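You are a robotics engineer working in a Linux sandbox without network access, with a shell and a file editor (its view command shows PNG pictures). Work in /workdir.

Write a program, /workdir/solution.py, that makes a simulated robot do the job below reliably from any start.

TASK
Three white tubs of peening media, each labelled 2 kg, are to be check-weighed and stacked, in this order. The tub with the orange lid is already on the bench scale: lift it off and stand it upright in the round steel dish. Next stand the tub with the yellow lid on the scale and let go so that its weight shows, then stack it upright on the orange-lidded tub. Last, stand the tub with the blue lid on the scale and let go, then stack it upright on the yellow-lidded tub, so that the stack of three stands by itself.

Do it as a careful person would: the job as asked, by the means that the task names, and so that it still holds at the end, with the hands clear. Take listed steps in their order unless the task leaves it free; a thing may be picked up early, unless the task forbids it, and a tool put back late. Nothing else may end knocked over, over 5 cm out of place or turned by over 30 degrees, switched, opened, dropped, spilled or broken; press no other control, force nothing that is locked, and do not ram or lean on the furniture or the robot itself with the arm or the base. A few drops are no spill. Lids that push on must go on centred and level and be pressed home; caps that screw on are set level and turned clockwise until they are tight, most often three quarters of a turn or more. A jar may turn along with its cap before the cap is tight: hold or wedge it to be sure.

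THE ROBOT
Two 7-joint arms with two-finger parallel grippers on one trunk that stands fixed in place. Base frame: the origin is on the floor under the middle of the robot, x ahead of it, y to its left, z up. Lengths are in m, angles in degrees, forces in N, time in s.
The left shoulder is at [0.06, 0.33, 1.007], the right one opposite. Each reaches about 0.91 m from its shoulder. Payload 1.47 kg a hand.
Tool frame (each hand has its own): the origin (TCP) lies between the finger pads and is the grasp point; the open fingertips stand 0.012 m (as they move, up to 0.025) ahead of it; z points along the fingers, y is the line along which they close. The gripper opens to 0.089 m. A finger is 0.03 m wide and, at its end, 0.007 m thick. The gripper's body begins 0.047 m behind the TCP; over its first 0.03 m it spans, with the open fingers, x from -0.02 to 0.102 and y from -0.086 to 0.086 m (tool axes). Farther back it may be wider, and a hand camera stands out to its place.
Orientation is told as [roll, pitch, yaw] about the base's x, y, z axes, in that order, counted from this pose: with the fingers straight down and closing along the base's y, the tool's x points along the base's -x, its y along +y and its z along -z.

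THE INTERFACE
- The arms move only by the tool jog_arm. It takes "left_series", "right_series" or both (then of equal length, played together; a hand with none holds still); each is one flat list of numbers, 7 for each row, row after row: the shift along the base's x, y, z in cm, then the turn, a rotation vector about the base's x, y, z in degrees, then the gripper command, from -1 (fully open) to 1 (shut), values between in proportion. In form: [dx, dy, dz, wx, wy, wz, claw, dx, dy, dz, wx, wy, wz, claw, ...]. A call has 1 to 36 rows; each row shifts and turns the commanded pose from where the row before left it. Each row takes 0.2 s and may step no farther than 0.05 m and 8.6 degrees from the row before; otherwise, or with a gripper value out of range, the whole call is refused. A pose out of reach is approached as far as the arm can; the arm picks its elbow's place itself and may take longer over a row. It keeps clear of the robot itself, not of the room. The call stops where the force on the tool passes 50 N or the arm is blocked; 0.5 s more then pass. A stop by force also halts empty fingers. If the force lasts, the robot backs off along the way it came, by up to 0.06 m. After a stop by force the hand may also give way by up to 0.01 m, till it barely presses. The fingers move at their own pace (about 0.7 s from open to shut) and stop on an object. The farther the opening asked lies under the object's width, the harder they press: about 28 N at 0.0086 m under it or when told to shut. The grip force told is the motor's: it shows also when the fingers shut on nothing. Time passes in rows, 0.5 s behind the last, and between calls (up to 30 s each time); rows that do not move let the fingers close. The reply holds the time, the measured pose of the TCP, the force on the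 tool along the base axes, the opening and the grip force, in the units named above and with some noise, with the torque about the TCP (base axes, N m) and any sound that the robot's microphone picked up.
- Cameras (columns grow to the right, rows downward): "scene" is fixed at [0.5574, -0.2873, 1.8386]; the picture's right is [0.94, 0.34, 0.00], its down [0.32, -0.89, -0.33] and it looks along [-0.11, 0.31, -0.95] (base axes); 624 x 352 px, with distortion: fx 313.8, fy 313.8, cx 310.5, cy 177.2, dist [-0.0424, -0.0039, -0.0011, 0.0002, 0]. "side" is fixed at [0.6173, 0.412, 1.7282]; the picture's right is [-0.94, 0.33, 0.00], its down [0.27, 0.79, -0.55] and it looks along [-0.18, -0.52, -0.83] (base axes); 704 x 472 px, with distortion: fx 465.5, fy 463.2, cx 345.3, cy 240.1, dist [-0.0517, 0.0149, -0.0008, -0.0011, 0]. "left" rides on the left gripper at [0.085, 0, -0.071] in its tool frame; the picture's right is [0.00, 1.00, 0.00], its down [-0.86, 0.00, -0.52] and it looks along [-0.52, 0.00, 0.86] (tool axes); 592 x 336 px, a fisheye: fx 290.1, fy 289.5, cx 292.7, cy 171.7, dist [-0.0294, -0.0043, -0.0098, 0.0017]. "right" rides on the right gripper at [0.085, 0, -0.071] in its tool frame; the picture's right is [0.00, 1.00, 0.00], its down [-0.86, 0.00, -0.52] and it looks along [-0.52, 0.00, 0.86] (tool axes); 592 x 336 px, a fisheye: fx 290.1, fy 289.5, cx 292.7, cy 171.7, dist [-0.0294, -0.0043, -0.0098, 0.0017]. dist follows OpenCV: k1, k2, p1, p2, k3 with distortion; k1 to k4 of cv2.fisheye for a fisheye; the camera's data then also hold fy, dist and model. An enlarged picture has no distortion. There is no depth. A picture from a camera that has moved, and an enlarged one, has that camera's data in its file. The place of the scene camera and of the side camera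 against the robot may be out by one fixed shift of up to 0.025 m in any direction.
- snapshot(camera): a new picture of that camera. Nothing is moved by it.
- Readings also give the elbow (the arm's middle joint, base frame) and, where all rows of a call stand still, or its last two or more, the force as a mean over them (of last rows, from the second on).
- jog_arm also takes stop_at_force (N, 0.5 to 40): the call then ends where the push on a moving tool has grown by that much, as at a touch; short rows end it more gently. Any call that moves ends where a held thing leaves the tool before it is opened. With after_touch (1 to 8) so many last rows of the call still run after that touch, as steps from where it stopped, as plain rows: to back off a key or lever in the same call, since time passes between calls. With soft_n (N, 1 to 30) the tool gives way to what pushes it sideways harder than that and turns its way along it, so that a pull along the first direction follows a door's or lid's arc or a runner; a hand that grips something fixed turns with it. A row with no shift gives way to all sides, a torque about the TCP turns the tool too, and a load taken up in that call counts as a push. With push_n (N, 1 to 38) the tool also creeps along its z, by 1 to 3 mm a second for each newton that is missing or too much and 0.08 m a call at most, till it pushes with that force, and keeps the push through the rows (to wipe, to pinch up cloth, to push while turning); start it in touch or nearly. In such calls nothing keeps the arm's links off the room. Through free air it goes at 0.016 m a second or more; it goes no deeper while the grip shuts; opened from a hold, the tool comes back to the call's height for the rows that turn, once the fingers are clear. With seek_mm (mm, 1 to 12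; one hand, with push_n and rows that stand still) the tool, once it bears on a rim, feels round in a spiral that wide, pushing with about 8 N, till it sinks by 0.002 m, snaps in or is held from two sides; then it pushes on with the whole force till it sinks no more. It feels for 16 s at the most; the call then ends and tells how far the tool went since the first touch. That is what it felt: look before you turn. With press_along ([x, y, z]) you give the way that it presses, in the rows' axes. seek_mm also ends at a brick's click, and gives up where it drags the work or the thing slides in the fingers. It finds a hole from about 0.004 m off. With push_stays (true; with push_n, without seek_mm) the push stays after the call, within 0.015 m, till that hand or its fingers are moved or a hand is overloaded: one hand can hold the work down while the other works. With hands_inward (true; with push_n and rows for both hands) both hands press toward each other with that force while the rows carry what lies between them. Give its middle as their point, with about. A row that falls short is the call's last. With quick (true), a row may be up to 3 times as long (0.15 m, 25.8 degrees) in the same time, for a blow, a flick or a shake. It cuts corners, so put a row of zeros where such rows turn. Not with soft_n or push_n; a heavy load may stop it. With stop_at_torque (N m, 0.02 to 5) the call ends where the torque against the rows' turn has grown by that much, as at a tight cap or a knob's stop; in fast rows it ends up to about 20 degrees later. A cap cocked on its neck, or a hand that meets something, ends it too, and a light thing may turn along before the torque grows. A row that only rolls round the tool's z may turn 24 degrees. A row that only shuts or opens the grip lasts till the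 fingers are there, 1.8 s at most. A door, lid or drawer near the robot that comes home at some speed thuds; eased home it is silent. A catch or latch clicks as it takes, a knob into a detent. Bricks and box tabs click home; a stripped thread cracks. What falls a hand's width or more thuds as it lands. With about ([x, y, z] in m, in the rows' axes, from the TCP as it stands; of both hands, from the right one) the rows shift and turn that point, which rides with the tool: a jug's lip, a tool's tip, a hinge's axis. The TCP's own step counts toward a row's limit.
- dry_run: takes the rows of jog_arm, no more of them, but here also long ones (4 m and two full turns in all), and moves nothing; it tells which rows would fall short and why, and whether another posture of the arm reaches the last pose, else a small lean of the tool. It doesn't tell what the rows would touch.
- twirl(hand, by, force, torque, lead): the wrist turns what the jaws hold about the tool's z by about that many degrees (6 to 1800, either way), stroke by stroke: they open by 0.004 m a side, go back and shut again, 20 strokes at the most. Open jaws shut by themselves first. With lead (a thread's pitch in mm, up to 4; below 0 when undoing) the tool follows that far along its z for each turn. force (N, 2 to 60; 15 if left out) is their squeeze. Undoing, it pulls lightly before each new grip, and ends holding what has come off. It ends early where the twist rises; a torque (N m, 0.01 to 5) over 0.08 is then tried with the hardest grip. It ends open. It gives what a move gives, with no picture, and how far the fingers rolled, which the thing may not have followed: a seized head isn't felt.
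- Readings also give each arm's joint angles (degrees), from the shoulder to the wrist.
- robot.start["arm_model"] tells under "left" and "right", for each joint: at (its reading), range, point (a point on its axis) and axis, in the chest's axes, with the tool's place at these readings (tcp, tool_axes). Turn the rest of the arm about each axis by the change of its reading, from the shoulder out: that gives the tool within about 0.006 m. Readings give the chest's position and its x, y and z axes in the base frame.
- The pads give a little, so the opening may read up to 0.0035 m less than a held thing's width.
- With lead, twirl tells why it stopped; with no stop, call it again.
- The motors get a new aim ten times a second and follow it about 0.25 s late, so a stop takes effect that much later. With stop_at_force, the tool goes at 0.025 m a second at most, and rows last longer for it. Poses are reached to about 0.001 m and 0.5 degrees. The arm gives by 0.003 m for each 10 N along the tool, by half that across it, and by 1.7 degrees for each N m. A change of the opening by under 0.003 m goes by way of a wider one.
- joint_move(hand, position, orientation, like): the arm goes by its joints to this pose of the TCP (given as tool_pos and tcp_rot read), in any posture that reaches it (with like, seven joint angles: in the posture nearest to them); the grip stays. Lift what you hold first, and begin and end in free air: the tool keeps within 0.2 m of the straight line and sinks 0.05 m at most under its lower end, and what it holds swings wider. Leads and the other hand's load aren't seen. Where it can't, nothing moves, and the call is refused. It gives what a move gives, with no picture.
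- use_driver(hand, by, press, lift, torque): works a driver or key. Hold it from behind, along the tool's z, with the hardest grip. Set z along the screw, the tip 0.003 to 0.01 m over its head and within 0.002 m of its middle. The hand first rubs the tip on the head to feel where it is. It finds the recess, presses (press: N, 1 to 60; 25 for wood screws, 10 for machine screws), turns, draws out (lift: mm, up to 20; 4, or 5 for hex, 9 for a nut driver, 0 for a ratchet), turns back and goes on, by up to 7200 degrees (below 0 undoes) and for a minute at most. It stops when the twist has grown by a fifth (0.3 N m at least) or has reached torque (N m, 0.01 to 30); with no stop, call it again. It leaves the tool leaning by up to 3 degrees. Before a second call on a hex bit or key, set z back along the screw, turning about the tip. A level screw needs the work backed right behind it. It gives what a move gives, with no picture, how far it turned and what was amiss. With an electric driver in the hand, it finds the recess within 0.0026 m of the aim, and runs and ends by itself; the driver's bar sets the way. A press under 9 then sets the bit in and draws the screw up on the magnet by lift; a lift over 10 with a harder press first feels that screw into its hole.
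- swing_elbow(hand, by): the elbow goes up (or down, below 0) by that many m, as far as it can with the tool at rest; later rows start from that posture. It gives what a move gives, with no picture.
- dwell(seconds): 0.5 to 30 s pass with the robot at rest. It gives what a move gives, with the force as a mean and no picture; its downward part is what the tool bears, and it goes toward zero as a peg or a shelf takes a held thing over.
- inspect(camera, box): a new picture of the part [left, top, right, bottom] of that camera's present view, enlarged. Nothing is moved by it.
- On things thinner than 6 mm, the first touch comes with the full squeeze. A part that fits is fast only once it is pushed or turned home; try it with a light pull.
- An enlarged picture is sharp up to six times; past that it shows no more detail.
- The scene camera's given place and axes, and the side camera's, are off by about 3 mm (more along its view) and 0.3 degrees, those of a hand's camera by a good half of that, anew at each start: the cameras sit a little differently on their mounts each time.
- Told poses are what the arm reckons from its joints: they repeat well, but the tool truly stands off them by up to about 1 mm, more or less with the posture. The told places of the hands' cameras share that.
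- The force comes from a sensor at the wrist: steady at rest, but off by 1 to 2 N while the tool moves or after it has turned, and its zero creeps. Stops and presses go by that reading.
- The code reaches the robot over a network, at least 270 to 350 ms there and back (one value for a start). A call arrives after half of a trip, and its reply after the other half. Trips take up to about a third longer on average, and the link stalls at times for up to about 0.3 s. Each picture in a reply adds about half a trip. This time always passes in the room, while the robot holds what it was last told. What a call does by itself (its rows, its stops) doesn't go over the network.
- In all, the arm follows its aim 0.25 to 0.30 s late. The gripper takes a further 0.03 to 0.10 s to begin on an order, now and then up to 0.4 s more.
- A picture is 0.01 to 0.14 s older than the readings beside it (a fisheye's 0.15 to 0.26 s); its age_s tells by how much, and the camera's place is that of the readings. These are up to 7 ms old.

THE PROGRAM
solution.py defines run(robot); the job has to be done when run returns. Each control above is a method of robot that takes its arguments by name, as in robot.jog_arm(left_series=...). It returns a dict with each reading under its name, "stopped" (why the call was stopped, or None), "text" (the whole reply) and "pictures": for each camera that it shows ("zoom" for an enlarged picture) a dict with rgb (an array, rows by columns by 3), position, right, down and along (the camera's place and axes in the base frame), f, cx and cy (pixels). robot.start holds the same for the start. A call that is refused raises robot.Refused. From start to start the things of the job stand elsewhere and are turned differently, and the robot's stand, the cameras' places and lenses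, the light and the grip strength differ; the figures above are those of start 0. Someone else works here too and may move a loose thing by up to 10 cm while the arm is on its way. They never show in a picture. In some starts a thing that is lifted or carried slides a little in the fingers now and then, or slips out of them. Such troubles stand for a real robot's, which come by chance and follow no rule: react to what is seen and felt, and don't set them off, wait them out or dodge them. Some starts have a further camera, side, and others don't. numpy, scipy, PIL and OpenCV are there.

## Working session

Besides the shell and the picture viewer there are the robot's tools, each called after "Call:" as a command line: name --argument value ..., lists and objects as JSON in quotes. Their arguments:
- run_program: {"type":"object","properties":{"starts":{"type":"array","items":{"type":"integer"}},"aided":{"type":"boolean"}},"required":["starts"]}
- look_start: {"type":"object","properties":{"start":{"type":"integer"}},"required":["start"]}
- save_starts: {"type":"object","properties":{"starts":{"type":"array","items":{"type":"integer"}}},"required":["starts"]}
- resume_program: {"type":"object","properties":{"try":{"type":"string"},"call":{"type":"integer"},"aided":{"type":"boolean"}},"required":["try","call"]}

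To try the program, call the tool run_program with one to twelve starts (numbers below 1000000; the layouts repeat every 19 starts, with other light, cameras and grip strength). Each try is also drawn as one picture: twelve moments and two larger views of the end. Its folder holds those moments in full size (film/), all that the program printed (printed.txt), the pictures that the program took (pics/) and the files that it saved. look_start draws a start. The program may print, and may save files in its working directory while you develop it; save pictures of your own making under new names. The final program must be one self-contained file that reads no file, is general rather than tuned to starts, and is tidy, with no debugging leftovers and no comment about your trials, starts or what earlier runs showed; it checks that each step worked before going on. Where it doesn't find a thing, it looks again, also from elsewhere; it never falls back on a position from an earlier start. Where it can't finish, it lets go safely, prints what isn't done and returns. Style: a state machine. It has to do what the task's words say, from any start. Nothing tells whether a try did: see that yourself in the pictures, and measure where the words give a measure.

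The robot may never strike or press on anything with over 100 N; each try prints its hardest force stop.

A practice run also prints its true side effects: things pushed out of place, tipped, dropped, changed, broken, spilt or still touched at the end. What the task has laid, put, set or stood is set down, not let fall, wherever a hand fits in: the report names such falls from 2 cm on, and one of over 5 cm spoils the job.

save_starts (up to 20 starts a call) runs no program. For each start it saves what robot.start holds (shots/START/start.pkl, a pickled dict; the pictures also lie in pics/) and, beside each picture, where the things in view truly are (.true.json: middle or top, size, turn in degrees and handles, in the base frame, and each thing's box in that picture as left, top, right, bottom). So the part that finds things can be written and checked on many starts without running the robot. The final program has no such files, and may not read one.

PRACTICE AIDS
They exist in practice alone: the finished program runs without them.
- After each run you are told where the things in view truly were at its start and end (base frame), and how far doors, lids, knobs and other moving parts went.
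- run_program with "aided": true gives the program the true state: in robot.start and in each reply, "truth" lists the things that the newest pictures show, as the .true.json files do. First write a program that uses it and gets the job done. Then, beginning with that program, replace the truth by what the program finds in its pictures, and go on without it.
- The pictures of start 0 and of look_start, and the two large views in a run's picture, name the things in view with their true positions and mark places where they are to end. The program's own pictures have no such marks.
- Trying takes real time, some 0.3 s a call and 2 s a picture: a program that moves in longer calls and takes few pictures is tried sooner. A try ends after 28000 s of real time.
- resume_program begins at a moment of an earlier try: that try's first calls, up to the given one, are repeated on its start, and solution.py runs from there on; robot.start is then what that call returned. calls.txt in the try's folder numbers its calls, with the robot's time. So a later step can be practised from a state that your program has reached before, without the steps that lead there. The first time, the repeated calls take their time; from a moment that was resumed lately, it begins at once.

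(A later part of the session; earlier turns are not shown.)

```bash
cd /workdir && cat src/c_plan.py src/z_dev.py
```

```text
# ---------------------------------------------------------------------------------------------
# Planning: how the two hands stand about a lid, and which ways are free and in reach
# ---------------------------------------------------------------------------------------------

PAD_CORNER = np.array([0.015, 0.0, 0.016])  # the pads' leading corner, in the tool frame
PAD_BACK = 0.0025                           # it bears this far short of the lid's diameter
PAD_DEPTH = 0.016                           # and at most this far under the lid's top
SHOULDER_DEPTH = 0.036                      # the pads' lower corner stays above the tub's shoulder
HOVER_RISE, HOVER_SPREAD = 0.055, 0.025     # where the hands wait over a lid


def box_points(x, y, z):
    axes = [np.linspace(lo, hi, int(np.ceil((hi - lo) / 0.018)) + 1) for lo, hi in (x, y, z)]
    return np.array([p for p in product(*axes) if any(v in (a[0], a[-1]) for v, a in zip(p, axes))])


def hand_outline():
    """Points on the outside of an open hand, its camera and its wrist, in the tool frame."""
    parts = [box_points((-0.056, -0.03), (-0.016, 0.016), (-0.116, -0.077)),
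             box_points((0.05, 0.102), (-0.017, 0.017), (-0.098, -0.047))]
    for side in (-1, 1):
        parts.append(box_points((-0.015, 0.015), sorted((side * 0.044, side * 0.055)), (-0.035, 0.012)))
        parts.append(box_points((-0.012, 0.012), sorted((side * 0.05, side * 0.068)), (-0.045, -0.022)))
        parts.append(box_points((-0.007, 0.007), sorted((side * 0.07, side * 0.087)), (-0.075, -0.045)))
    for back in np.linspace(0.047, 0.15, 7):
        half = np.interp(back, (0.047, 0.15), (0.023, 0.038))
        parts.append([(x, y, -back) for x in (-half, half) for y in np.linspace(-0.045, 0.045, 7)])
        parts.append([(x, y, -back) for x in (-0.018, 0, 0.018) for y in (-0.053, 0.053)])
    for back in np.arange(0.165, 0.30, 0.02):
        parts.append([0.043 * unit(a) - back * UP for a in range(0, 360, 30)])
    return np.vstack(parts)


def hand_pose(azimuth, tilt, spread):
    """The TCP, counted from the middle of a lid's top, and the tool's axes."""
    out, tilt = unit(azimuth), np.radians(tilt)
    z = -out * np.sin(tilt) - UP * np.cos(tilt)
    x = UP * np.sin(tilt) - out * np.cos(tilt)
    axes = np.column_stack([x, np.cross(z, x), z])
    depth = min(PAD_DEPTH, SHOULDER_DEPTH - 2 * PAD_CORNER[0] * np.sin(tilt))
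    return (PAD_BACK + spread) * out - depth * UP - axes @ PAD_CORNER, axes


@dataclass(frozen=True)
class Stance:
    """Both hands about one point, the middle of a lid's top.

    Each hand lies toward its azimuth from that point, tilted from the vertical, with its camera
    on top and its fingers closing level.  spread draws the hands apart from where they grip, and
    aside takes a hand that has no part in the work out of the way.
    """
    centre: np.ndarray
    azimuth: np.ndarray
    tilt: np.ndarray
    spread: float = 0.0
    aside: np.ndarray = field(default_factory=lambda: np.zeros((2, 3)))

    def pose(self, i):
        tcp, axes = hand_pose(self.azimuth[i], self.tilt[i], self.spread)
        return self.centre + self.aside[i] + tcp, axes

    def line(self):
        """The level direction from the right hand to the left one."""
        return unit(self.azimuth.mean() + 90)

    def at(self, centre):
        return replace(self, centre=np.array(centre, float))

    def shifted(self, by):
        return self.at(self.centre + by)

    def hover(self):
        return replace(self, centre=self.centre + HOVER_RISE * UP, spread=HOVER_SPREAD)

    def toward(self, other, share):
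        return Stance(*(a + (b - a) * share for a, b in zip(vars(self).values(), vars(other).values())))

    def distance(self, other):
        """About how far the hands travel from here to there."""
        turn = np.hypot(other.azimuth - self.azimuth, other.tilt - self.tilt).max()
        shift = np.linalg.norm(other.centre + other.aside - self.centre - self.aside, axis=1).max()
        return shift + abs(other.spread - self.spread) + 0.004 * turn


def in_steps(way, step):
    """The way through these stances, divided into steps that are at most so long."""
    return way[:1] + [a.toward(b, share) for a, b in zip(way, way[1:])
                      for share in np.linspace(0, 1, 1 + int(np.ceil(a.distance(b) / step)))[1:]]


@dataclass(frozen=True)
class Column:
    """An upright round obstacle."""
    top: np.ndarray
    radius: float

    def distance(self, points):
        out = np.hypot(points[..., 0] - self.top[0], points[..., 1] - self.top[1]) - self.radius
        over = points[..., 2] - self.top[2]
        return np.where((out > 0) & (over > 0), np.hypot(out, over), np.maximum(out, over))


def tub_columns(lid):
    return [Column(lid, LID_RADIUS), Column(lid - 0.028 * UP, TUB_RADIUS)]


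class Planner:
    """Rates stances by their room to spare: distance to the obstacles, reach left in the arms, bend in the wrists."""

    HEADINGS = np.arange(45, 151, 5)   # the left hand's azimuths; the right hand's are their negatives
    TILTS = np.arange(30, 56, 5)
    MOST_SKEW = 20                     # how far the hands may be from facing each other
    SKEW_COST = 1.5                    # with skew they grip off the lid's diameter, where it may squeeze out
    LEAST_FAN = 90                     # with a smaller sum of tilts, their cameras would
    AMPLE = 0.03

    def __init__(self, start):
        self.outline = hand_outline()
        self.arms = []
        for hand in HANDS:
            model = start["arm_model"][hand]
            point, tcp = np.array(model["point"]), np.array(model["tcp"])
            along = np.array(model["tool_axes"][2])
            behind, fore = (tcp - point[5]) @ along, point[5] - point[3]
            self.arms.append(dict(
                shoulder=np.array(start["chest position"]) + point[1],
                upper=np.linalg.norm(point[3] - point[1]), fore=np.linalg.norm(fore),
                crank=np.arccos(abs(fore @ model["axis"][4]) / np.linalg.norm(fore)),
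                behind=behind, offset=np.linalg.norm(tcp - point[5] - behind * along)))
        self.grid = []
        for sign in (1, -1):
            poses = [hand_pose(sign * a, t, 0.0) for a, t in product(self.HEADINGS, self.TILTS)]
            outward = np.repeat([unit(sign * a) for a in self.HEADINGS], len(self.TILTS), axis=0)
            self.grid.append((np.array([p[0] for p in poses]), np.array([p[1] for p in poses]), outward))

    @staticmethod
    def bend(arm, knuckle, along):
        """The angle between the tool and the forearm, with the elbow up.  A straight wrist may flip over."""
        span = np.linalg.norm(knuckle - arm["shoulder"], axis=1, keepdims=True)
        out = (knuckle - arm["shoulder"]) / span
        over = (UP - out * out[:, 2:]) / np.sqrt(1 - out[:, 2:] ** 2)
        cosine = (span ** 2 + arm["fore"] ** 2 - arm["upper"] ** 2) / (2 * span * arm["fore"])
        dip = np.arccos(np.clip(cosine, -1, 1)) + arm["crank"]
        return np.degrees(np.arccos(np.sum(along * (out * np.cos(dip) - over * np.sin(dip)), axis=1).clip(-1, 1)))

    def hand_room(self, i, tcp, axes, obstacles):
        """The room of hand i at each of these poses."""
        arm, along = self.arms[i], axes[:, :, 2]
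        knuckle = tcp - arm["behind"] * along
        inward = arm["shoulder"] - knuckle
        inward -= np.sum(inward * along, axis=1, keepdims=True) * along
        wrist = knuckle + arm["offset"] * inward / np.linalg.norm(inward, axis=1, keepdims=True)
        reach = arm["upper"] + arm["fore"] - 0.008 - np.linalg.norm(wrist - arm["shoulder"], axis=1)
        room = np.minimum(reach, np.interp(self.bend(arm, knuckle, along), (12, 38), (0.002, self.AMPLE)))
        points = tcp[:, None] + self.outline @ axes.transpose(0, 2, 1)
        for obstacle in obstacles:
            room = np.minimum.reduce([room, obstacle.distance(points).min(axis=1), obstacle.distance(wrist) - 0.05])
        return room

    def rooms(self, way, obstacles):
        """The room at short steps along the way through these stances."""
        stances = in_steps(way, 0.015)
        return np.minimum(*(self.hand_room(i, *map(np.array, zip(*(s.pose(i) for s in stances))), obstacles)
                            for i in (0, 1)))

    def strain(self, room):
        return (np.maximum(self.AMPLE - room, 0) / 0.01) ** 3

    def grips(self):
        """Each way to hold a lid: the skew between the hands in heading steps, their tilts' indices, a cost."""
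        steps = self.MOST_SKEW // 5
        for skew, (l, left), (r, right) in product(range(-steps, steps + 1), *[list(enumerate(self.TILTS))] * 2):
            if left + right >= self.LEAST_FAN:
                yield skew, l, r, 0.1 * skew ** 2 + 0.008 * (left - right) ** 2 + (max(left, right) > 50)

    def stance(self, centre, heading, grip, spread=0.0):
        """Hands that do not quite face each other stand further apart, or their fingers would meet on one side."""
        left, skew = self.HEADINGS[heading], 5.0 * grip[0]
        return Stance(np.array(centre, float), np.array([left, left - 180 - skew]),
                      self.TILTS[list(grip[1:3])].astype(float), max(spread, 0.0004 * (abs(skew) - 5)))

    def strains(self, centre, spread, grips, obstacles):
        """The strain of each grip at each heading, at one place."""
        rooms = [self.hand_room(i, centre + tcp + spread * outward, axes, obstacles).reshape(len(self.HEADINGS), -1)
                 for i, (tcp, axes, outward) in enumerate(self.grid)]
        skew, left, right = np.array([grip[:3] for grip in grips]).T[:, :, None]
        heading = np.arange(len(self.HEADINGS))[None]
        facing = (180 - 2 * self.HEADINGS[0]) // 5 - heading + skew
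        known = (facing >= 0) & (facing < len(self.HEADINGS))
        room = np.minimum(rooms[0][heading, left], rooms[1][np.where(known, facing, 0), right])
        return self.strain(np.where(known, room, -1.0))

    def view(self, centre, spread, obstacles):
        """The easiest stance for looking: about this point or, for want of room, before and above it."""
        grips = list(self.grips())
        for back in np.arange(0, 0.25, 0.03):
            point = centre + back * np.array([-1.0, -centre[1], 0.8])
            cost = self.strains(point, spread, grips, obstacles) + np.array([grip[3] for grip in grips])[:, None]
            if cost.min() < self.strain(0.005):
                break
        grip, heading = np.unravel_index(np.argmin(cost + 1e-3 * (self.HEADINGS - 95) ** 2), cost.shape)
        return self.stance(point, heading, grips[grip], spread)

    @staticmethod
    def routes(source, goal, obstacles, bench):
        """Lines for the lid to follow from source to goal: straight, or bowed toward the robot or round a thing."""
        def height(a, b):
            line = np.linspace(a, b, 40)[:, :2]
            under = [o.top[2] for o in obstacles
                     if np.hypot(*(line - o.top[:2]).T).min() < o.radius + TUB_RADIUS + 0.01]
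            return max([bench + SCALE_HEIGHT] + under) + TUB_HEIGHT + 0.018

        bows = [[], [source - [0.04, 0, 0]], [source - [0.04, 0, 0], goal - [0.04, 0, 0]]]
        across = np.cross(goal - source, UP) * np.sign(goal[1] - source[1])
        for o in obstacles:
            if (o.top[1] - source[1]) * (o.top[1] - goal[1]) < 0 and apart(o.top, goal) > 0.05:
                radius = (o.radius + TUB_RADIUS + 0.012) / np.cos(np.radians(15))
                arc = [o.top + radius * unit(a * np.sign(source[1] - goal[1])) for a in range(105, 256, 30)]
                bows.append([p for p in arc if (p - source) @ across < 0 and (p - source)[1] * (p - goal)[1] < 0])
        for bow in bows:
            corners = [source, *bow, goal]
            legs = [height(a, b) for a, b in zip(corners, corners[1:])]
            heights = np.maximum([source[2] + 0.012, *legs], [*legs, goal[2] + 0.015])
            corners = [source] + [at_height(c, z) for c, z in zip(corners, heights)] + [goal]
            line = [source]
            for a, b in zip(corners, corners[1:]):
                line += list(np.linspace(a, b, 1 + int(np.ceil(np.linalg.norm(b - a) / 0.075)))[1:])
            yield line

    def carry(self, source, goal, obstacles, bench):
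        """The best stances in which to take a lid from source to goal, and their least room."""
        grips = list(self.grips())
        turning = 0.03 * (np.arange(len(self.HEADINGS))[None] - np.arange(len(self.HEADINGS))[:, None]) ** 2
        turning += 0.1 * (turning > 0)
        hovers = [self.strains(end + HOVER_RISE * UP, HOVER_SPREAD, grips, obstacles) for end in (source, goal)]
        best = None
        grip_costs = np.array([grip[3] + self.SKEW_COST * max(abs(grip[0]) - 1, 0) ** 2 for grip in grips])
        for line in self.routes(source, goal, obstacles, bench):
            cost = hovers[0] + grip_costs[:, None]
            came_from = []
            for k, centre in enumerate(line):
                straight = k in (0, 1, len(line) - 1)
                options = cost[:, None, :] + (np.where(turning > 0, np.inf, 0) if straight else turning)
                came_from.append(options.argmin(axis=2))
                cost = options.min(axis=2) + self.strains(centre, 0.0, grips, obstacles)
            cost = cost + hovers[1]
            grip, heading = np.unravel_index(np.argmin(cost), cost.shape)
            effort = cost[grip, heading] + sum(np.linalg.norm(b - a) * (5 + 200 * (a[2] - bench - TUB_HEIGHT))
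                                               for a, b in zip(line, line[1:]))
            way = []
            for centre, earlier in zip(line[::-1], came_from[::-1]):
                way.insert(0, self.stance(centre, heading, grips[grip]))
                heading = earlier[grip, heading]
            if best is None or effort < best[0]:
                best = effort, way
        way = best[1]
        return way, self.rooms([way[0].hover(), *way, way[-1].hover()], obstacles).min()

    def slide(self, source, goal, parked, obstacles):
        """The hand that can best drag a lid from source to goal, its stance at the source, and its least room.

        It grips across the lid's middle and pulls nearly along the line on which its fingers close, so
        that the tub cannot pivot between them.  The other hand stays about where it is parked.
        """
        options = []
        for (i, side), heading, tilt in product(enumerate((1, -1)), range(30, 171, 10), (30, 45, 15, 0)):
            if abs(unit(side * heading) @ (goal - source)) < 0.45 * apart(source, goal):
                works = np.arange(2) == i
                stance = Stance(source, np.where(works, side * heading, parked.azimuth),
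                                np.where(works, tilt, parked.tilt), -0.0105)
                stance = replace(stance, aside=np.outer(~works, parked.pose(1 - i)[0] - stance.pose(1 - i)[0]))
                way = [stance.at(p) for p in (source + HOVER_RISE * UP, source, goal, goal + HOVER_RISE * UP)]
                room = self.rooms(way, obstacles).min()
                options.append((self.strain(room) - 10 * side * source[1] + 0.01 * abs(heading - 90), i, stance, room))
        return min(options, key=lambda option: option[0])[1:]

    def transit(self, here, there, obstacles):
        """A way for the empty hands from one stance to another."""
        ways = [[here, there]]
        for rise, back in product((0.0, 0.04, 0.08, 0.14), (0.0, 0.05, 0.1, 0.16)):
            height = max(here.centre[2], there.centre[2]) + rise
            first, second = (s.at(at_height(s.centre, height) - [back, 0, 0]) for s in (here, there))
            ways += [[here, first, second, there], [here, first, first.at(second.centre), second, there]]
        return min(ways, key=lambda way: np.sum(self.strain(self.rooms(way, obstacles)) + 0.15))


# ---- development logging ----
def _dev():
    import json, builtins, traceback
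    NAMES={'coarse steel shot tub':'orange','fine steel shot tub':'yellow','ceramic bead tub':'blue','steel parts dish':'dish','bench scale':'scale'}
    G={}
    def log(*a):
        builtins.print(*a,file=G['f'],flush=True)
    def mm(v): return None if v is None else [int(round(x*1000)) for x in v]
    class Proxy:
        def __init__(s,r): s._r=r; s.start=r.start; s.Refused=r.Refused; s.n=0; s.truth(r.start)
        def truth(s,r):
            for t in r.get('truth',[]):
                k=NAMES.get(t['name'])
                if k:
                    p=np.array([*t['centre'][:2],t['foot_top_z'][1]]); old=G['W'].get(k); G['W'][k]=p; G['tilt'][k]=t.get('tilt')
                    j=G.get('job')
                    if old is not None and j and np.linalg.norm(old-p)>0.004 and not (k==j.tub and (j.hands.claws==SHUT).any()): log('   !! MOVED',k,mm(old),mm(p),'tilt',t.get('tilt'))
        def __getattr__(s,name):
            f=getattr(s._r,name)
            def g(**kw):
                r=f(**kw); s.n+=1; j=G.get('job'); s.truth(r)
                if name=='snapshot':
                    G['looks'].append(dict(tag=G['state']+' '+str(j.tub if G['state'] not in('check_goal',) else j.support),cam=kw['camera'],W={k:list(v) for k,v in G['W'].items()},centre=list(j.hands.stance.centre),n=s.n))
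                else:
                    h=j.hands; fo=(np.array([r.get(f"{x}_mean force", r[f"{x}_contact_force"]) for x in HANDS])-h.zero).round(1).tolist()
                    tcp=np.mean([r[f'{x}_tool_pos'] for x in HANDS],axis=0)
                    extra=[l for l in r['text'].split('\n') if l and not l.startswith(('left_','right_','left joints','right joints','clock','chest','stopped','truth','stops so far'))]
                    held=f"true {mm(G['W'][j.tub])} tilt {G['tilt'][j.tub]}" if (h.claws==SHUT).any() and 'truth' in r else ''
                    G['J'].append([s.n,G['state'],r['left_joint angles'],r['right_joint angles'],r['left_tool_pos'],r['right_tool_pos'],r['left_elbow'],r['right_elbow'],dict(F=[r.get(f'{x}_mean force', r[f'{x}_contact_force']) for x in HANDS],T=[r[f'{x}_wrist_torque'] for x in HANDS],shut=bool((h.claws==SHUT).all()),true=list(G['W'].get(j.tub,[])),tilt=G['tilt'].get(j.tub),line=list(h.stance.line()),centre=list(h.centre()),raw=[t for t in r.get('truth',[]) if NAMES.get(t['name'])==j.tub])])
                    log(f"    #{s.n} t={r['clock']} tcp{mm(tcp)} F{fo} gap {r['left_finger_gap']} {r['right_finger_gap']} trim {h.trim*1000:.1f} {held} {(r['stopped'] or '')[:75]} {str(extra)[:150] if extra else ''}")
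                return r
            return g
    def wrap(name):
        f=getattr(Job,name)
        def g(s,*a,**k):
            G['state']=name; G['seq'].append(name)
            log(name,s.tub,s.support,'done',s.done,*((s.way[0].azimuth,s.way[0].tilt,len(s.way)) if name=='grip' else ()))
            before=dict(s.scene.places); r=f(s,*a,**k)
            for key,p in s.scene.places.items():
                if key not in before or np.abs(before[key]-p).max()>1e-6: log('   sees',key,mm(p),'err',mm(p-G['W'][key]) if key in G['W'] else '')
            return r
        setattr(Job,name,g)
    for n in 'begin search next_step check_goal approach grip lift carry go_on turn_back lower release verify finish let_go_safely make_room put_back'.split():
        if hasattr(Job,n): wrap(n)
    def run(robot):
        G.update(f=open('log.txt','w'),W={},tilt={},looks=[],J=[],state='',seq=[])
        p=Proxy(robot); G['job']=j=Job(p)
        try: j.run()
        except Exception: log(traceback.format_exc()); builtins.print(traceback.format_exc()[-600:])
        json.dump(G['looks'],open('log.json','w')); json.dump(G['J'],open('joints.json','w'))
        builtins.print('tries',[j.tries[k] for k in range(6)],dict(j.misses),{k:G['seq'].count(k) for k in('search','turn_back')},'t',j.hands.reading['clock'])
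    return run
run=_dev()
```

```bash
cd /workdir && cat lg.py sm.py fin.py; python3 fin.py 'runs/042*'; ls runs/042_start57; wc runs/042_start57/log.txt
```

```text
import sys,re
# lg.py file [from_call to_call]
L=open(sys.argv[1]).read().split('\n'); a,b=(int(x) for x in sys.argv[2:4]) if len(sys.argv)>2 else (0,9999)
n=0
for l in L:
    m=re.match(r'\s+#(\d+)',l)
    if m: n=int(m.group(1))
    if a<=n<=b:
        l=re.sub(r'stopped in row (\d+) \((\w)\w+ hand\): ',r'STOP\1\2 ',l).replace('the force on the tool changed by as much as wa','force').replace(', ',',').replace(' trim 0.0','').replace('gap 0.0889 0.0889','')
        print(re.sub(' +',' ',l)[:190])
import sys,re,glob
# one line per carry: min gaps, max load, stops
for d in sys.argv[1:]:
  for f in sorted(glob.glob(d+'/log.txt')):
    print(f); out=[]; cur=None
    for l in open(f):
        w=l.split()
        if l.startswith('grip'): cur=dict(n=w[1][0]+'>'+w[2][0],g=[],m=0,s=[],t=0,lat=0); out.append(cur)
        m=re.search(r'#(\d+) .*F(\[\[.*?\]\]) gap (\S+) (\S+)',l)
        if m and cur:
            F=eval(m.group(2)); g=(float(m.group(3)),float(m.group(4)))
            if max(g)<0.087:
                cur['g'].append(g); cur['m']=max(cur['m'],-F[0][2],-F[1][2]); cur['lat']=max(cur['lat'],(F[0][0]**2+F[0][1]**2)**.5)
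                t=re.search(r'tilt (\d+)',l); cur['t']=max(cur['t'],int(t.group(1)) if t else 0)
            if 'stopped' in l: cur['s'].append('#'+m.group(1)+('LOST' if 'left the tool' in l else 'F' if 'force' in l else l[l.index('stopped'):][:60]))
        if '!!' in l or l.startswith(('turn_back','let_go','make_room')) or (l.startswith('search') and out): (cur['s'] if cur else out).append(l.strip()[:70] if '!!' in l else w[0])
    for c in out:
        if isinstance(c,str): print('  ',c); continue
        g=c['g'] or [(0,0)]
        print(f"  {c['n']} gap {g[0][0]*1e3:.0f}/{g[0][1]*1e3:.0f}>{g[-1][0]*1e3:.0f}/{g[-1][1]*1e3:.0f} load {c['m']:.1f} lat {c['lat']:.0f} tilt {c['t']}",*c['s'])
import sys,glob,re,json,numpy as np
# one line per run: outcome, stack offsets, wrist and shoulder extremes, trouble counts
for d in sorted(x for a in sys.argv[1:] for x in glob.glob(a)):
    t=open(d+'/log.txt').read(); J=json.load(open(d+'/joints.json')); W=json.load(open(d+'/log.json'))[-1]['W']; W={k:np.array(v) for k,v in W.items()}
    q=np.array([[j[2],j[3]] for j in J]); off=[np.hypot(*(W[a]-W[b])[:2])*1e3 for a,b in(('orange','dish'),('yellow','orange'),('blue','yellow'))]
    print(d[5:],open(d+'/printed.txt').read()[:4],'off',*np.round(off).astype(int),'j6min',*q[:,:,5].min(0).round().astype(int),'j1max',*np.abs(q[:,:,0]).max(0).round().astype(int),'j7',int(np.abs(q[:,:,6]).max()),'jm',open(d+'/calls.txt').read().count('joint_move')//2,'lost',t.count('left the tool'),'short',t.count('out of reach'),'F',t.count('the force on the tool'),'room',t.count('make_room'),'back',t.count('turn_back'),'moved',t.count('!!'))
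042_start44 Done off 2 1 1 j6min 22 29 j1max 40 61 j7 141 jm 0 lost 2 short 3 F 0 room 0 back 4 moved 3
042_start46 Done off 2 1 5 j6min 21 18 j1max 41 90 j7 142 jm 0 lost 0 short 0 F 1 room 0 back 0 moved 2
042_start47 Done off 3 8 1 j6min 2 39 j1max 61 175 j7 131 jm 0 lost 1 short 2 F 1 room 1 back 2 moved 3
042_start55 Done off 1 1 0 j6min 25 6 j1max 41 150 j7 136 jm 1 lost 1 short 0 F 0 room 0 back 0 moved 0
042_start57 Stop off 4 1 301 j6min 4 36 j1max 97 113 j7 132 jm 0 lost 2 short 0 F 2 room 0 back 0 moved 1
042_start58 Done off 3 0 3 j6min 16 41 j1max 90 153 j7 142 jm 2 lost 0 short 0 F 0 room 0 back 0 moved 0
042_start61 Done off 4 1 1 j6min 13 26 j1max 49 52 j7 128 jm 0 lost 0 short 0 F 0 room 0 back 0 moved 1
042_start64 Done off 3 4 1 j6min 17 23 j1max 67 163 j7 153 jm 4 lost 0 short 0 F 3 room 0 back 2 moved 1
calls.txt
film
film.png
joints.json
log.json
log.txt
pics
printed.txt
solution.py
  369  4657 28078 runs/042_start57/log.txt
```

```bash
cd /workdir && python3 sm.py 'runs/042*'; grep -n "done 4" runs/042_start57/log.txt | head -3
```

```text
runs/042_start44/log.txt
  o>d gap 80/80>80/80 load 14.4 lat 5 tilt 0
  y>s gap 80/80>77/80 load 23.6 lat 7 tilt 3 !! MOVED yellow [579, -138, 992] [579, -136, 988] tilt 0
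  y>o gap 80/80>80/80 load 12.8 lat 4 tilt 1
  b>s gap 80/79>80/0 load 17.3 lat 8 tilt 0 #111LOST turn_back
  b>s gap 80/79>80/0 load 21.6 lat 12 tilt 31 turn_back !! MOVED scale [580, -120, 868] [580, -120, 875] tilt 3 #138LOST !! MOVED scale [580, -120, 875] [580, -120, 868] tilt 0 #141stopped in row 10 (left hand): the arm was blocked; the comm turn_back #142stopped in row 4 (left hand): the arm was blocked; the comma turn_back
  b>s gap 80/79>80/79 load 14.2 lat 5 tilt 1
  b>y gap 80/79>80/79 load 12.6 lat 4 tilt 1
runs/042_start46/log.txt
  o>d gap 80/79>80/79 load 15.0 lat 5 tilt 0
  y>s gap 0/0>0/0 load 0.0 lat 0 tilt 0 !! MOVED yellow [550, 250, 970] [565, 308, 970] tilt 0 #46F
  y>s gap 80/80>79/80 load 24.2 lat 5 tilt 4 !! MOVED yellow [527, -86, 993] [527, -86, 988] tilt 0
  y>o gap 79/80>79/80 load 11.4 lat 4 tilt 1
  b>s gap 79/84>80/78 load 11.5 lat 6 tilt 0
  b>y gap 80/86>80/75 load 16.4 lat 7 tilt 2
runs/042_start47/log.txt
  o>d gap 79/80>79/79 load 13.7 lat 6 tilt 1 !! MOVED yellow [650, 250, 970] [693, 286, 970] tilt 0 make_room
  y>s gap 79/80>77/80 load 23.0 lat 4 tilt 6 !! MOVED yellow [627, -83, 994] [629, -83, 988] tilt 0
  y>o gap 79/80>79/80 load 16.2 lat 3 tilt 1
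  b>s gap 80/82>79/78 load 11.4 lat 7 tilt 1
  b>y gap 78/78>78/0 load 23.5 lat 6 tilt 8 #165LOST turn_back turn_back #170F !! MOVED yellow [646, 105, 1104] [651, 117, 1104] tilt 0
  b>y gap 78/78>77/78 load 12.9 lat 5 tilt 1
runs/042_start55/log.txt
  o>d gap 80/79>0/0 load 10.5 lat 3 tilt 0 #20LOST
  o>d gap 80/78>80/78 load 13.5 lat 5 tilt 0
  y>s gap 80/80>80/80 load 11.0 lat 5 tilt 0
  y>o gap 80/79>80/79 load 11.5 lat 5 tilt 1
  b>s gap 80/79>80/79 load 11.6 lat 7 tilt 0
  b>y gap 80/79>80/78 load 14.8 lat 5 tilt 1
runs/042_start57/log.txt
  o>d gap 80/78>80/78 load 13.8 lat 3 tilt 1
  y>s gap 79/78>79/76 load 14.9 lat 4 tilt 4 !! MOVED yellow [630, -136, 993] [630, -136, 988] tilt 0
  y>o gap 80/80>80/79 load 14.6 lat 4 tilt 1
  b>s gap 80/79>80/78 load 12.7 lat 3 tilt 1
  b>y gap 79/76>0/0 load 10.7 lat 2 tilt 0 #144LOST
  b>y gap 79/78>15/0 load 13.6 lat 2 tilt 18 #163LOST
  b>y gap 85/80>85/80 load 0.0 lat 1 tilt 17
  b>y gap 84/80>84/80 load 0.0 lat 2 tilt 17
  b>y gap 87/78>84/80 load 0.0 lat 4 tilt 17
  b>y gap 86/77>86/80 load 0.5 lat 5 tilt 17
  b>y gap 86/78>86/78 load 0.0 lat 6 tilt 17 #252F
  b>y gap 86/77>86/80 load 1.1 lat 4 tilt 17
  b>y gap 86/78>86/80 load 0.2 lat 3 tilt 16 #288F
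  b>y gap 86/78>85/80 load 0.7 lat 4 tilt 16 let_go_safely
runs/042_start58/log.txt
  o>d gap 80/80>79/80 load 14.9 lat 3 tilt 1
  y>s gap 80/80>74/80 load 19.4 lat 14 tilt 2
  y>o gap 80/80>78/80 load 15.3 lat 6 tilt 1
  b>s gap 80/80>80/80 load 25.3 lat 4 tilt 1
  b>y gap 79/79>79/79 load 11.6 lat 5 tilt 1
runs/042_start61/log.txt
  o>d gap 79/79>79/80 load 22.3 lat 4 tilt 7 !! MOVED orange [645, 102, 991] [647, 107, 984] tilt 0
  y>s gap 78/80>78/80 load 12.9 lat 4 tilt 1
  y>o gap 79/80>79/80 load 12.8 lat 5 tilt 0
  b>s gap 79/82>79/78 load 13.6 lat 4 tilt 0
  b>y gap 78/77>78/76 load 13.2 lat 5 tilt 0
runs/042_start64/log.txt
  o>d gap 79/80>79/80 load 16.1 lat 3 tilt 2 #27F
  y>s gap 79/80>79/80 load 13.6 lat 5 tilt 0
  y>o gap 79/80>79/81 load 25.0 lat 3 tilt 1
  b>s gap 80/79>80/76 load 23.4 lat 5 tilt 1 turn_back #130F
  b>s gap 79/79>79/78 load 25.2 lat 5 tilt 6 !! MOVED blue [527, -134, 997] [527, -134, 988] tilt 0
  b>y gap 80/79>80/69 load 22.2 lat 6 tilt 5 turn_back #177F
  b>y gap 80/79>80/79 load 13.0 lat 5 tilt 0
139:next_step blue scale done 4
140:check_goal blue yellow done 4
145:approach blue yellow done 4
```

```bash
cd /workdir && python3 lg.py runs/042_start57/log.txt 132 200
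```

```text
 #132 t=281.9 tcp[622,-142,1029] F[[-0.0,0.1,0.4],[-1.0,-0.0,0.0]] gap 0.0888 0.0888 
 sees blue [629,-138,988] err [2,-2,0]
grip blue yellow done 4 [130. -70.] [40. 55.] 10
 #135 t=285.0 tcp[622,-142,1029] F[[0.0,0.0,0.4],[-1.1,-0.1,0.0]] gap 0.0888 0.0888 
 #136 t=289.8 tcp[625,-140,973] F[[-0.3,0.0,0.1],[-0.6,0.1,-0.2]] gap 0.0888 0.0888 
 #139 t=293.2 tcp[625,-140,974] F[[0.3,-0.1,0.0],[-2.3,-1.1,0.5]] gap 0.0788 0.0764 true [628,-135,988] tilt 0 
 #140 t=295.7 tcp[625,-140,974] F[[0.2,-0.0,-0.1],[0.2,-0.4,-0.1]] gap 0.0888 0.0888 
 #141 t=297.7 tcp[624,-139,974] F[[0.0,-0.1,0.2],[0.1,0.2,0.2]] gap 0.0888 0.0888 
 #142 t=300.2 tcp[624,-139,974] F[[-0.2,0.3,0.3],[0.8,-1.1,2.0]] gap 0.078 0.0771 true [628,-135,988] tilt 0 
lift blue yellow done 4
 #143 t=303.6 tcp[624,-139,983] F[[-0.2,1.5,-9.6],[0.0,-1.1,-10.7]] gap 0.078 0.0771 true [628,-135,997] tilt 0 
carry blue yellow done 4
 #144 t=305.8 tcp[618,-140,1038] F[[-0.1,0.5,0.3],[-0.7,0.0,-0.7]] gap 0.0 0.0 true [632,-185,988] tilt 0 STOP8r the held thing left the tool; the commanded 
release blue yellow done 4
 #145 t=308.5 tcp[617,-140,1037] F[[0.0,0.2,0.1],[-0.2,0.1,0.3]] gap 0.0888 0.0888 
 #146 t=311.9 tcp[615,-141,1094] F[[0.0,0.2,-0.1],[-0.4,0.0,0.1]] gap 0.0888 0.0888 
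 sees blue [623,-138,1052] err [-9,47,64]
verify blue yellow done 4
 sees blue [634,-188,987] err [2,-3,-1]
next_step blue yellow done 4
check_goal blue yellow done 4
 #149 t=319.0 tcp[645,53,1266] F[[-0.1,0.4,-0.4],[-0.6,-0.6,0.1]] gap 0.0888 0.0888 
 sees orange [651,54,985] err [1,-2,1]
 sees yellow [651,53,1105] err [1,-2,1]
 sees dish [650,57,890] err [0,-3,-2]
approach blue yellow done 4
 #152 t=327.7 tcp[628,-190,1027] F[[-0.1,0.4,-0.2],[-0.6,-0.2,0.1]] gap 0.0888 0.0888 
 sees blue [633,-187,988] err [1,-2,0]
grip blue yellow done 4 [115. -80.] [55. 55.] 11
 #155 t=330.7 tcp[627,-189,1029] F[[-0.1,0.3,-0.1],[-0.5,0.0,0.1]] gap 0.0888 0.0888 
 #156 t=335.8 tcp[631,-188,975] F[[0.3,0.4,-0.1],[-0.1,-0.4,-0.1]] gap 0.0888 0.0888 
 #159 t=338.8 tcp[630,-188,975] F[[-0.6,0.6,2.8],[3.0,0.5,3.0]] gap 0.0792 0.078 true [633,-185,988] tilt 0 
lift blue yellow done 4
 #160 t=341.4 tcp[630,-189,983] F[[-1.5,1.9,-7.7],[1.4,-2.1,-12.8]] gap 0.0792 0.078 true [633,-186,995] tilt 0 
 #161 t=343.1 tcp[630,-188,982] F[[-1.5,1.6,-6.8],[1.6,-1.8,-13.6]] gap 0.0792 0.078 trim 0.5 true [633,-186,995] tilt 1 
 #162 t=344.7 tcp[630,-188,982] F[[-1.4,1.4,-8.0],[1.7,-2.0,-12.1]] gap 0.0792 0.078 trim 1.2 true [633,-186,995] tilt 1 
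carry blue yellow done 4
 #163 t=346.7 tcp[628,-189,1026] F[[0.9,1.0,0.5],[0.6,-0.0,0.6]] gap 0.0148 0.0 trim 1.2 true [637,-242,996] tilt 18 STOP6r the held thing left the tool; the commanded 
release blue yellow done 4
 #164 t=348.6 tcp[627,-189,1025] F[[-0.1,-0.3,-0.0],[0.3,-0.1,0.0]] gap 0.0888 0.0888 
 #165 t=352.0 tcp[625,-190,1082] F[[-0.1,-0.4,-0.3],[-0.1,-0.1,0.0]] gap 0.0888 0.0888 
 sees blue [631,-189,1041] err [-6,53,45]
verify blue yellow done 4
 sees blue [639,-261,972] err [2,-19,-24]
next_step blue yellow done 4
check_goal blue yellow done 4
 #168 t=359.2 tcp[644,53,1266] F[[-0.2,-0.4,-0.2],[0.1,-0.2,0.1]] gap 0.0888 0.0888 
 sees orange [651,54,985] err [1,-2,1]
 sees yellow [651,53,1105] err [1,-2,1]
 sees dish [650,57,890] err [0,-3,-2]
approach blue yellow done 4
 #171 t=369.0 tcp[632,-262,1013] F[[0.0,-0.3,-0.2],[0.0,-0.2,0.0]] gap 0.0888 0.0888 
 sees blue [638,-259,975] err [1,-17,-21]
grip blue yellow done 4 [110. -85.] [55. 55.] 12
 #174 t=372.0 tcp[631,-261,1016] F[[-0.0,-0.3,-0.1],[0.2,-0.3,-0.0]] gap 0.0888 0.0888 
 #175 t=377.1 tcp[635,-259,962] F[[1.4,1.4,2.3],[0.0,0.2,0.3]] gap 0.0888 0.0888 
 #178 t=380.1 tcp[635,-259,962] F[[1.6,2.8,0.8],[-2.5,-1.5,1.6]] gap 0.0876 0.0776 true [637,-242,996] tilt 18 
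 #179 t=382.9 tcp[635,-259,961] F[[-1.3,-1.5,-2.2],[-0.4,-0.0,0.2]] gap 0.0888 0.0888 
 #180 t=385.2 tcp[633,-254,961] F[[1.0,-0.7,-0.4],[0.3,-0.3,-0.0]] gap 0.0888 0.0888 
 #181 t=387.2 tcp[632,-254,962] F[[0.7,0.7,1.4],[-2.3,-2.2,1.5]] gap 0.0853 0.0799 true [635,-242,995] tilt 17 
release blue yellow done 4
 #182 t=389.7 tcp[633,-253,961] F[[-2.7,-1.0,-1.8],[-0.2,-0.2,0.2]] gap 0.0888 0.0888 
 #183 t=393.1 tcp[629,-255,1014] F[[-2.9,-1.0,-1.9],[0.1,0.3,-0.4]] gap 0.0888 0.0888 
 sees blue [636,-253,976] err [1,-11,-19]
verify blue yellow done 4
 sees blue [637,-259,976] err [2,-17,-19]
next_step blue yellow done 4
check_goal blue yellow done 4
 #186 t=402.6 tcp[645,54,1266] F[[-2.7,-1.0,-2.1],[0.0,-0.1,0.0]] gap 0.0888 0.0888 
 sees orange [651,54,985] err [1,-2,1]
 sees yellow [651,53,1105] err [1,-2,1]
 sees dish [649,56,890] err [-1,-4,-2]
approach blue yellow done 4
 #189 t=412.4 tcp[630,-261,1017] F[[-2.8,-1.1,-1.8],[0.1,0.4,-0.1]] gap 0.0888 0.0888 
 sees blue [636,-259,976] err [1,-17,-19]
grip blue yellow done 4 [110. -85.] [55. 55.] 12
 #192 t=415.5 tcp[630,-261,1017] F[[-2.9,-1.0,-1.8],[0.0,0.1,-0.1]] gap 0.0888 0.0888 
 #193 t=420.5 tcp[633,-259,963] F[[-0.6,0.6,0.3],[-0.4,0.1,0.1]] gap 0.0888 0.0888 
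 #196 t=423.5 tcp[633,-259,962] F[[0.1,2.7,1.3],[-2.8,-1.7,1.7]] gap 0.0876 0.0776 true [636,-242,995] tilt 18 
 #197 t=426.4 tcp[633,-259,962] F[[-1.8,-1.6,-2.2],[-0.2,-0.1,-0.2]] gap 0.0888 0.0888 
 #198 t=428.6 tcp[632,-254,960] F[[0.7,-0.6,-0.3],[0.3,0.4,-0.1]] gap 0.0888 0.0888 
 #199 t=430.7 tcp[631,-253,962] F[[-0.4,1.5,0.7],[-2.9,-1.7,0.2]] gap 0.0844 0.0804 true [634,-242,995] tilt 17 
release blue yellow done 4
 #200 t=433.1 tcp[631,-253,962] F[[-2.7,-0.7,-1.8],[-0.3,-0.3,0.1]] gap 0.0888 0.0888 
```

```bash
cd /workdir && python3 lg.py runs/042_start64/log.txt 72 182
```

```text
 #72 t=166.2 tcp[532,0,1286] F[[0.1,-0.1,-0.5],[0.1,0.4,-0.1]] gap 0.0888 0.0888 
 #73 t=167.4 tcp[532,0,1286] F[[-0.1,-0.1,-0.4],[0.1,0.2,-0.1]] gap 0.0888 0.0888 
 #74 t=170.8 tcp[532,0,1286] F[[-0.4,0.2,-0.3],[0.3,0.3,-0.2]] gap 0.0888 0.0888 
 #75 t=176.6 tcp[529,-133,1028] F[[0.1,-0.0,-0.5],[0.2,0.5,-0.0]] gap 0.0888 0.0888 
 sees yellow [532,-134,987] err [3,1,-1]
grip yellow orange done 2 [ 65. -120.] [50. 40.] 7
 #78 t=179.8 tcp[530,-133,1028] F[[-0.0,-0.0,-0.5],[0.1,0.3,-0.1]] gap 0.0888 0.0888 
 #79 t=185.1 tcp[530,-134,974] F[[-0.5,0.2,-0.2],[0.1,0.4,-0.2]] gap 0.0888 0.0888 
 #82 t=188.7 tcp[530,-133,975] F[[0.6,1.8,1.7],[-2.5,-0.8,0.7]] gap 0.0788 0.0804 true [531,-136,988] tilt 0 
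lift yellow orange done 2
 #83 t=191.3 tcp[531,-133,979] F[[2.4,1.6,-8.5],[-2.2,-1.9,-12.2]] gap 0.0788 0.0804 true [530,-136,993] tilt 0 
carry yellow orange done 2
 #84 t=195.6 tcp[536,-68,1104] F[[2.7,0.3,-25.0],[-2.5,-0.5,4.2]] gap 0.0788 0.0808 true [536,-71,1111] tilt 1 
carry yellow orange done 2
 #87 t=200.3 tcp[549,61,1105] F[[2.5,0.5,-21.2],[-2.3,-0.8,0.7]] gap 0.0788 0.0808 trim -2.9 true [548,59,1112] tilt 1 
lower yellow orange done 2
 #90 t=203.5 tcp[545,58,1104] F[[1.5,-0.1,-21.5],[-1.4,-0.1,1.1]] gap 0.0788 0.0808 trim -3.0 true [545,56,1112] tilt 1 
 #91 t=205.8 tcp[545,59,1098] F[[0.7,-0.3,-21.7],[-0.9,-0.0,1.2]] gap 0.0788 0.0808 trim -3.0 true [544,56,1106] tilt 1 
 #92 t=207.8 tcp[546,59,1098] F[[1.8,1.4,-17.7],[-2.6,-0.3,3.2]] gap 0.0788 0.0808 trim -3.0 true [545,56,1105] tilt 1 
 #93 t=209.9 tcp[545,59,1098] F[[1.5,2.3,-15.0],[-2.1,-0.0,5.9]] gap 0.0788 0.0808 trim -3.0 true [545,56,1105] tilt 1 
 #94 t=212.0 tcp[546,59,1097] F[[1.8,2.4,-13.6],[-3.5,-0.4,9.0]] gap 0.0788 0.0808 trim -3.0 true [545,56,1105] tilt 0 
 #95 t=214.0 tcp[546,59,1097] F[[1.4,2.6,-10.6],[-4.2,-1.0,10.3]] gap 0.0788 0.0808 trim -3.0 true [545,56,1104] tilt 0 
release yellow orange done 2
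 #96 t=216.1 tcp[545,58,1093] F[[0.2,0.2,-1.5],[-0.6,-0.4,1.2]] gap 0.0888 0.0888 trim -3.0 
 #97 t=219.8 tcp[544,59,1148] F[[-0.0,-0.2,-0.4],[-0.1,-0.3,-0.1]] gap 0.0888 0.0888 
 sees yellow [547,59,1111] err [2,3,7]
verify yellow orange done 2
 sees yellow [547,57,1103] err [2,1,-1]
next_step yellow orange done 3
check_goal blue scale done 3
 #100 t=226.1 tcp[532,0,1286] F[[-0.1,0.2,-0.0],[-0.2,-0.5,-0.1]] gap 0.0888 0.0888 
 #101 t=227.4 tcp[532,0,1286] F[[0.0,0.2,-0.0],[-0.3,-0.6,-0.2]] gap 0.0888 0.0888 
 #102 t=230.6 tcp[532,0,1286] F[[-0.3,0.0,-0.1],[0.2,-0.6,-0.1]] gap 0.0888 0.0888 
 #103 t=236.2 tcp[372,-93,1287] F[[-0.1,-0.2,0.1],[-0.2,-0.8,0.1]] gap 0.0888 0.0888 
 #104 t=241.1 tcp[530,-135,1029] F[[-0.2,-0.2,0.3],[-0.2,-1.1,-0.1]] gap 0.0888 0.0888 
 sees scale [531,-117,867] err [1,3,-1]
approach blue scale done 3
 #107 t=248.7 tcp[373,-94,1286] F[[-0.0,0.0,-0.0],[-0.3,-0.9,0.1]] gap 0.0888 0.0888 
 #108 t=253.6 tcp[532,0,1285] F[[-0.0,0.1,-0.1],[0.2,-0.6,-0.0]] gap 0.0888 0.0888 
 #109 t=254.8 tcp[532,0,1286] F[[-0.4,-0.2,0.3],[-0.1,-0.4,0.0]] gap 0.0888 0.0888 
 #110 t=257.8 tcp[532,0,1286] F[[-0.3,0.1,0.3],[0.1,-0.4,0.0]] gap 0.0888 0.0888 
 #111 t=264.6 tcp[541,-277,1023] F[[0.0,-0.2,0.1],[-0.2,-1.0,-0.0]] gap 0.0888 0.0888 
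 #114 t=268.5 tcp[540,-279,1010] F[[0.0,-0.1,0.3],[-0.1,-1.0,0.1]] gap 0.0888 0.0888 
 sees blue [541,-278,968] err [1,2,-2]
grip blue scale done 3 [130. -55.] [35. 55.] 5
 #117 t=271.7 tcp[540,-279,1010] F[[-0.1,-0.1,0.3],[-0.1,-1.0,0.1]] gap 0.0888 0.0888 
 #118 t=277.0 tcp[541,-279,956] F[[0.2,-0.1,-0.1],[-0.1,-0.3,-0.1]] gap 0.0888 0.0888 
 #121 t=280.1 tcp[540,-281,958] F[[-2.7,-0.8,1.0],[-1.1,-5.5,7.3]] gap 0.0796 0.0788 true [540,-280,970] tilt 0 
lift blue scale done 3
 #122 t=282.8 tcp[540,-278,958] F[[-3.9,3.1,-7.2],[4.0,-3.2,-13.3]] gap 0.0796 0.0788 true [540,-277,971] tilt 0 
 #123 t=284.4 tcp[540,-278,958] F[[-3.6,2.8,-7.5],[3.6,-2.9,-13.1]] gap 0.0796 0.0788 trim 0.6 true [540,-277,971] tilt 0 
 #124 t=286.1 tcp[540,-278,958] F[[-3.1,2.2,-8.5],[2.8,-2.3,-11.7]] gap 0.0796 0.0788 trim 1.2 true [540,-277,971] tilt 0 
carry blue scale done 3
 #125 t=288.4 tcp[540,-278,986] F[[-3.4,2.5,-7.3],[3.1,-2.5,-13.0]] gap 0.0796 0.0788 trim 1.2 true [541,-277,999] tilt 0 
carry blue scale done 3
 #128 t=294.2 tcp[527,-132,987] F[[-2.6,0.9,-23.4],[1.8,-1.3,2.8]] gap 0.0796 0.0764 trim 1.7 true [526,-129,992] tilt 0 
turn_back blue scale done 3
go_on blue scale done 3
carry blue scale done 3
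 #129 t=298.5 tcp[540,-279,1000] F[[-2.6,2.1,-20.8],[2.5,-2.1,0.1]] gap 0.0796 0.076 true [539,-276,1006] tilt 1 
lower blue scale done 3
put_back blue scale done 3
 #130 t=301.6 tcp[541,-280,965] F[[1.5,-2.7,-11.8],[-1.5,2.4,-4.2]] gap 0.0796 0.076 trim -2.1 true [540,-276,970] tilt 0 STOP11r the force on the tool changed by as much as 
 #131 t=303.7 tcp[541,-279,965] F[[1.9,-2.4,-9.4],[-1.9,2.4,-0.9]] gap 0.0796 0.0756 trim -2.1 true [540,-276,970] tilt 0 
 #132 t=305.8 tcp[541,-279,965] F[[1.8,-2.3,-7.6],[-1.6,2.4,3.2]] gap 0.0796 0.0756 trim -2.1 true [540,-276,970] tilt 0 
release blue scale done 3
 #133 t=308.5 tcp[541,-279,965] F[[-0.2,0.0,-1.1],[0.3,-0.4,-0.2]] gap 0.0888 0.0884 trim -2.1 
 #134 t=312.2 tcp[540,-280,1011] F[[-0.2,-0.1,0.0],[0.1,-0.1,-0.1]] gap 0.0888 0.0884 
 sees blue [541,-279,978] err [2,-4,8]
verify blue scale done 3
 sees blue [540,-273,968] err [1,2,-2]
next_step blue scale done 3
check_goal blue scale done 3
 #137 t=317.4 tcp[528,-134,1029] F[[-0.1,-0.4,0.2],[0.0,-0.5,-0.0]] gap 0.0888 0.0884 
 sees scale [532,-118,867] err [2,2,-1]
approach blue scale done 3
 #140 t=323.1 tcp[538,-274,1010] F[[-0.2,0.0,0.5],[0.0,-0.3,-0.1]] gap 0.0888 0.0884 
 sees blue [540,-273,968] err [1,2,-2]
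grip blue scale done 3 [130. -55.] [35. 55.] 5
 #143 t=326.2 tcp[538,-274,1010] F[[-0.4,-0.0,0.3],[-0.0,-0.2,0.2]] gap 0.0888 0.0884 
 #144 t=331.5 tcp[540,-274,956] F[[0.1,0.0,0.1],[0.3,-0.1,-0.1]] gap 0.0888 0.0884 
 #147 t=334.7 tcp[539,-276,958] F[[-3.0,1.6,0.2],[-0.2,-6.2,7.6]] gap 0.0792 0.0792 true [539,-275,970] tilt 0 
lift blue scale done 3
 #148 t=337.4 tcp[539,-274,958] F[[-3.8,3.5,-8.0],[3.8,-3.6,-12.6]] gap 0.0792 0.0792 true [539,-273,971] tilt 0 
carry blue scale done 3
 #149 t=339.7 tcp[539,-274,985] F[[-3.5,3.3,-8.2],[3.4,-3.3,-12.4]] gap 0.0792 0.0792 true [539,-274,998] tilt 0 
carry blue scale done 3
 #152 t=345.4 tcp[527,-132,986] F[[0.2,-0.9,-25.2],[-0.6,0.7,4.5]] gap 0.0792 0.078 true [524,-127,999] tilt 6 
lower blue scale done 3
 #155 t=349.2 tcp[530,-137,988] F[[-1.6,0.6,-22.8],[0.9,-0.6,2.3]] gap 0.0792 0.078 trim -3.0 true [527,-133,1000] tilt 6 
 #156 t=351.5 tcp[530,-137,986] F[[-2.4,1.6,-19.7],[1.5,-0.7,7.3]] gap 0.0792 0.078 trim -3.0 true [527,-134,997] tilt 5 
 #157 t=353.6 tcp[530,-138,985] F[[-3.3,2.0,-17.5],[0.8,-0.3,13.2]] gap 0.0792 0.078 trim -3.0 true [527,-134,997] tilt 5 
release blue scale done 3
 !! MOVED blue [527,-134,997] [527,-134,988] tilt 0
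 #158 t=356.2 tcp[530,-138,985] F[[0.3,-0.1,-1.8],[-0.4,0.3,0.2]] gap 0.0888 0.0888 trim -3.0 
 #159 t=359.8 tcp[532,-140,1039] F[[-0.1,-0.2,-0.2],[-0.2,0.2,-0.1]] gap 0.0888 0.0888 
 sees blue [531,-137,998] err [4,-3,10]
verify blue scale done 3
 #160 t=362.7 tcp[532,-140,1039] F[[-0.1,-0.2,-0.2],[-0.2,0.1,-0.1]] gap 0.0888 0.0888 
 sees blue [527,-131,986] err [0,3,-2]
next_step blue scale done 4
check_goal blue yellow done 4
 #163 t=372.6 tcp[545,56,1265] F[[0.2,-0.0,-0.5],[0.0,0.4,0.1]] gap 0.0888 0.0888 
 sees orange [549,62,983] err [2,3,-1]
 sees yellow [547,58,1103] err [2,2,-1]
 sees dish [550,63,889] err [0,3,-3]
approach blue yellow done 4
 #166 t=382.4 tcp[526,-133,1028] F[[0.1,-0.1,-0.2],[-0.1,-0.0,-0.2]] gap 0.0888 0.0888 
 sees blue [527,-131,987] err [0,3,-1]
grip blue yellow done 4 [140. -45.] [35. 55.] 9
 #169 t=385.7 tcp[526,-133,1028] F[[-0.0,-0.2,-0.2],[-0.0,-0.0,-0.0]] gap 0.0888 0.0888 
 #170 t=391.0 tcp[527,-133,974] F[[0.0,0.4,-0.0],[-0.2,0.1,0.1]] gap 0.0888 0.0888 
 #173 t=394.3 tcp[527,-134,975] F[[-1.3,-1.4,-0.1],[1.6,-1.6,3.5]] gap 0.0796 0.0788 true [527,-132,988] tilt 0 
lift blue yellow done 4
 #174 t=397.0 tcp[526,-132,977] F[[-2.5,-1.3,-8.5],[2.5,1.2,-12.4]] gap 0.0796 0.0788 true [526,-130,990] tilt 0 
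carry blue yellow done 4
 #175 t=402.3 tcp[526,-132,1155] F[[-1.9,5.5,-21.7],[1.9,-5.5,1.2]] gap 0.0796 0.0704 true [523,-124,1162] tilt 5 
turn_back blue yellow done 4
go_on blue yellow done 4
carry blue yellow done 4
 #176 t=406.6 tcp[524,-130,1045] F[[-1.7,-0.6,-22.2],[1.3,0.4,1.5]] gap 0.0796 0.0692 true [519,-124,1050] tilt 3 
lower blue yellow done 4
put_back blue yellow done 4
 #177 t=410.5 tcp[524,-130,988] F[[-0.8,-1.2,-13.9],[0.7,2.0,1.7]] gap 0.0796 0.0688 trim -2.4 true [520,-124,991] tilt 2 STOP15r the force on the tool changed by as much as 
 #178 t=412.6 tcp[523,-130,988] F[[-0.7,-0.2,-11.2],[-0.4,1.3,5.2]] gap 0.0796 0.0688 trim -2.4 true [520,-124,991] tilt 2 
 #179 t=414.7 tcp[523,-130,988] F[[-1.5,0.9,-8.0],[-1.2,1.1,8.8]] gap 0.0796 0.0688 trim -2.4 true [520,-124,990] tilt 1 
release blue yellow done 4
 #180 t=417.7 tcp[522,-129,988] F[[-0.2,-0.4,-1.2],[-0.1,0.1,0.2]] gap 0.0888 0.0888 trim -2.4 
 #181 t=421.4 tcp[527,-135,1035] F[[-0.0,-0.6,-0.4],[-0.1,0.0,0.0]] gap 0.0888 0.0888 
 sees blue [524,-129,1001] err [5,-5,13]
verify blue yellow done 4
 sees blue [519,-121,986] err [0,3,-2]
next_step blue yellow done 4
check_goal blue yellow done 4
```

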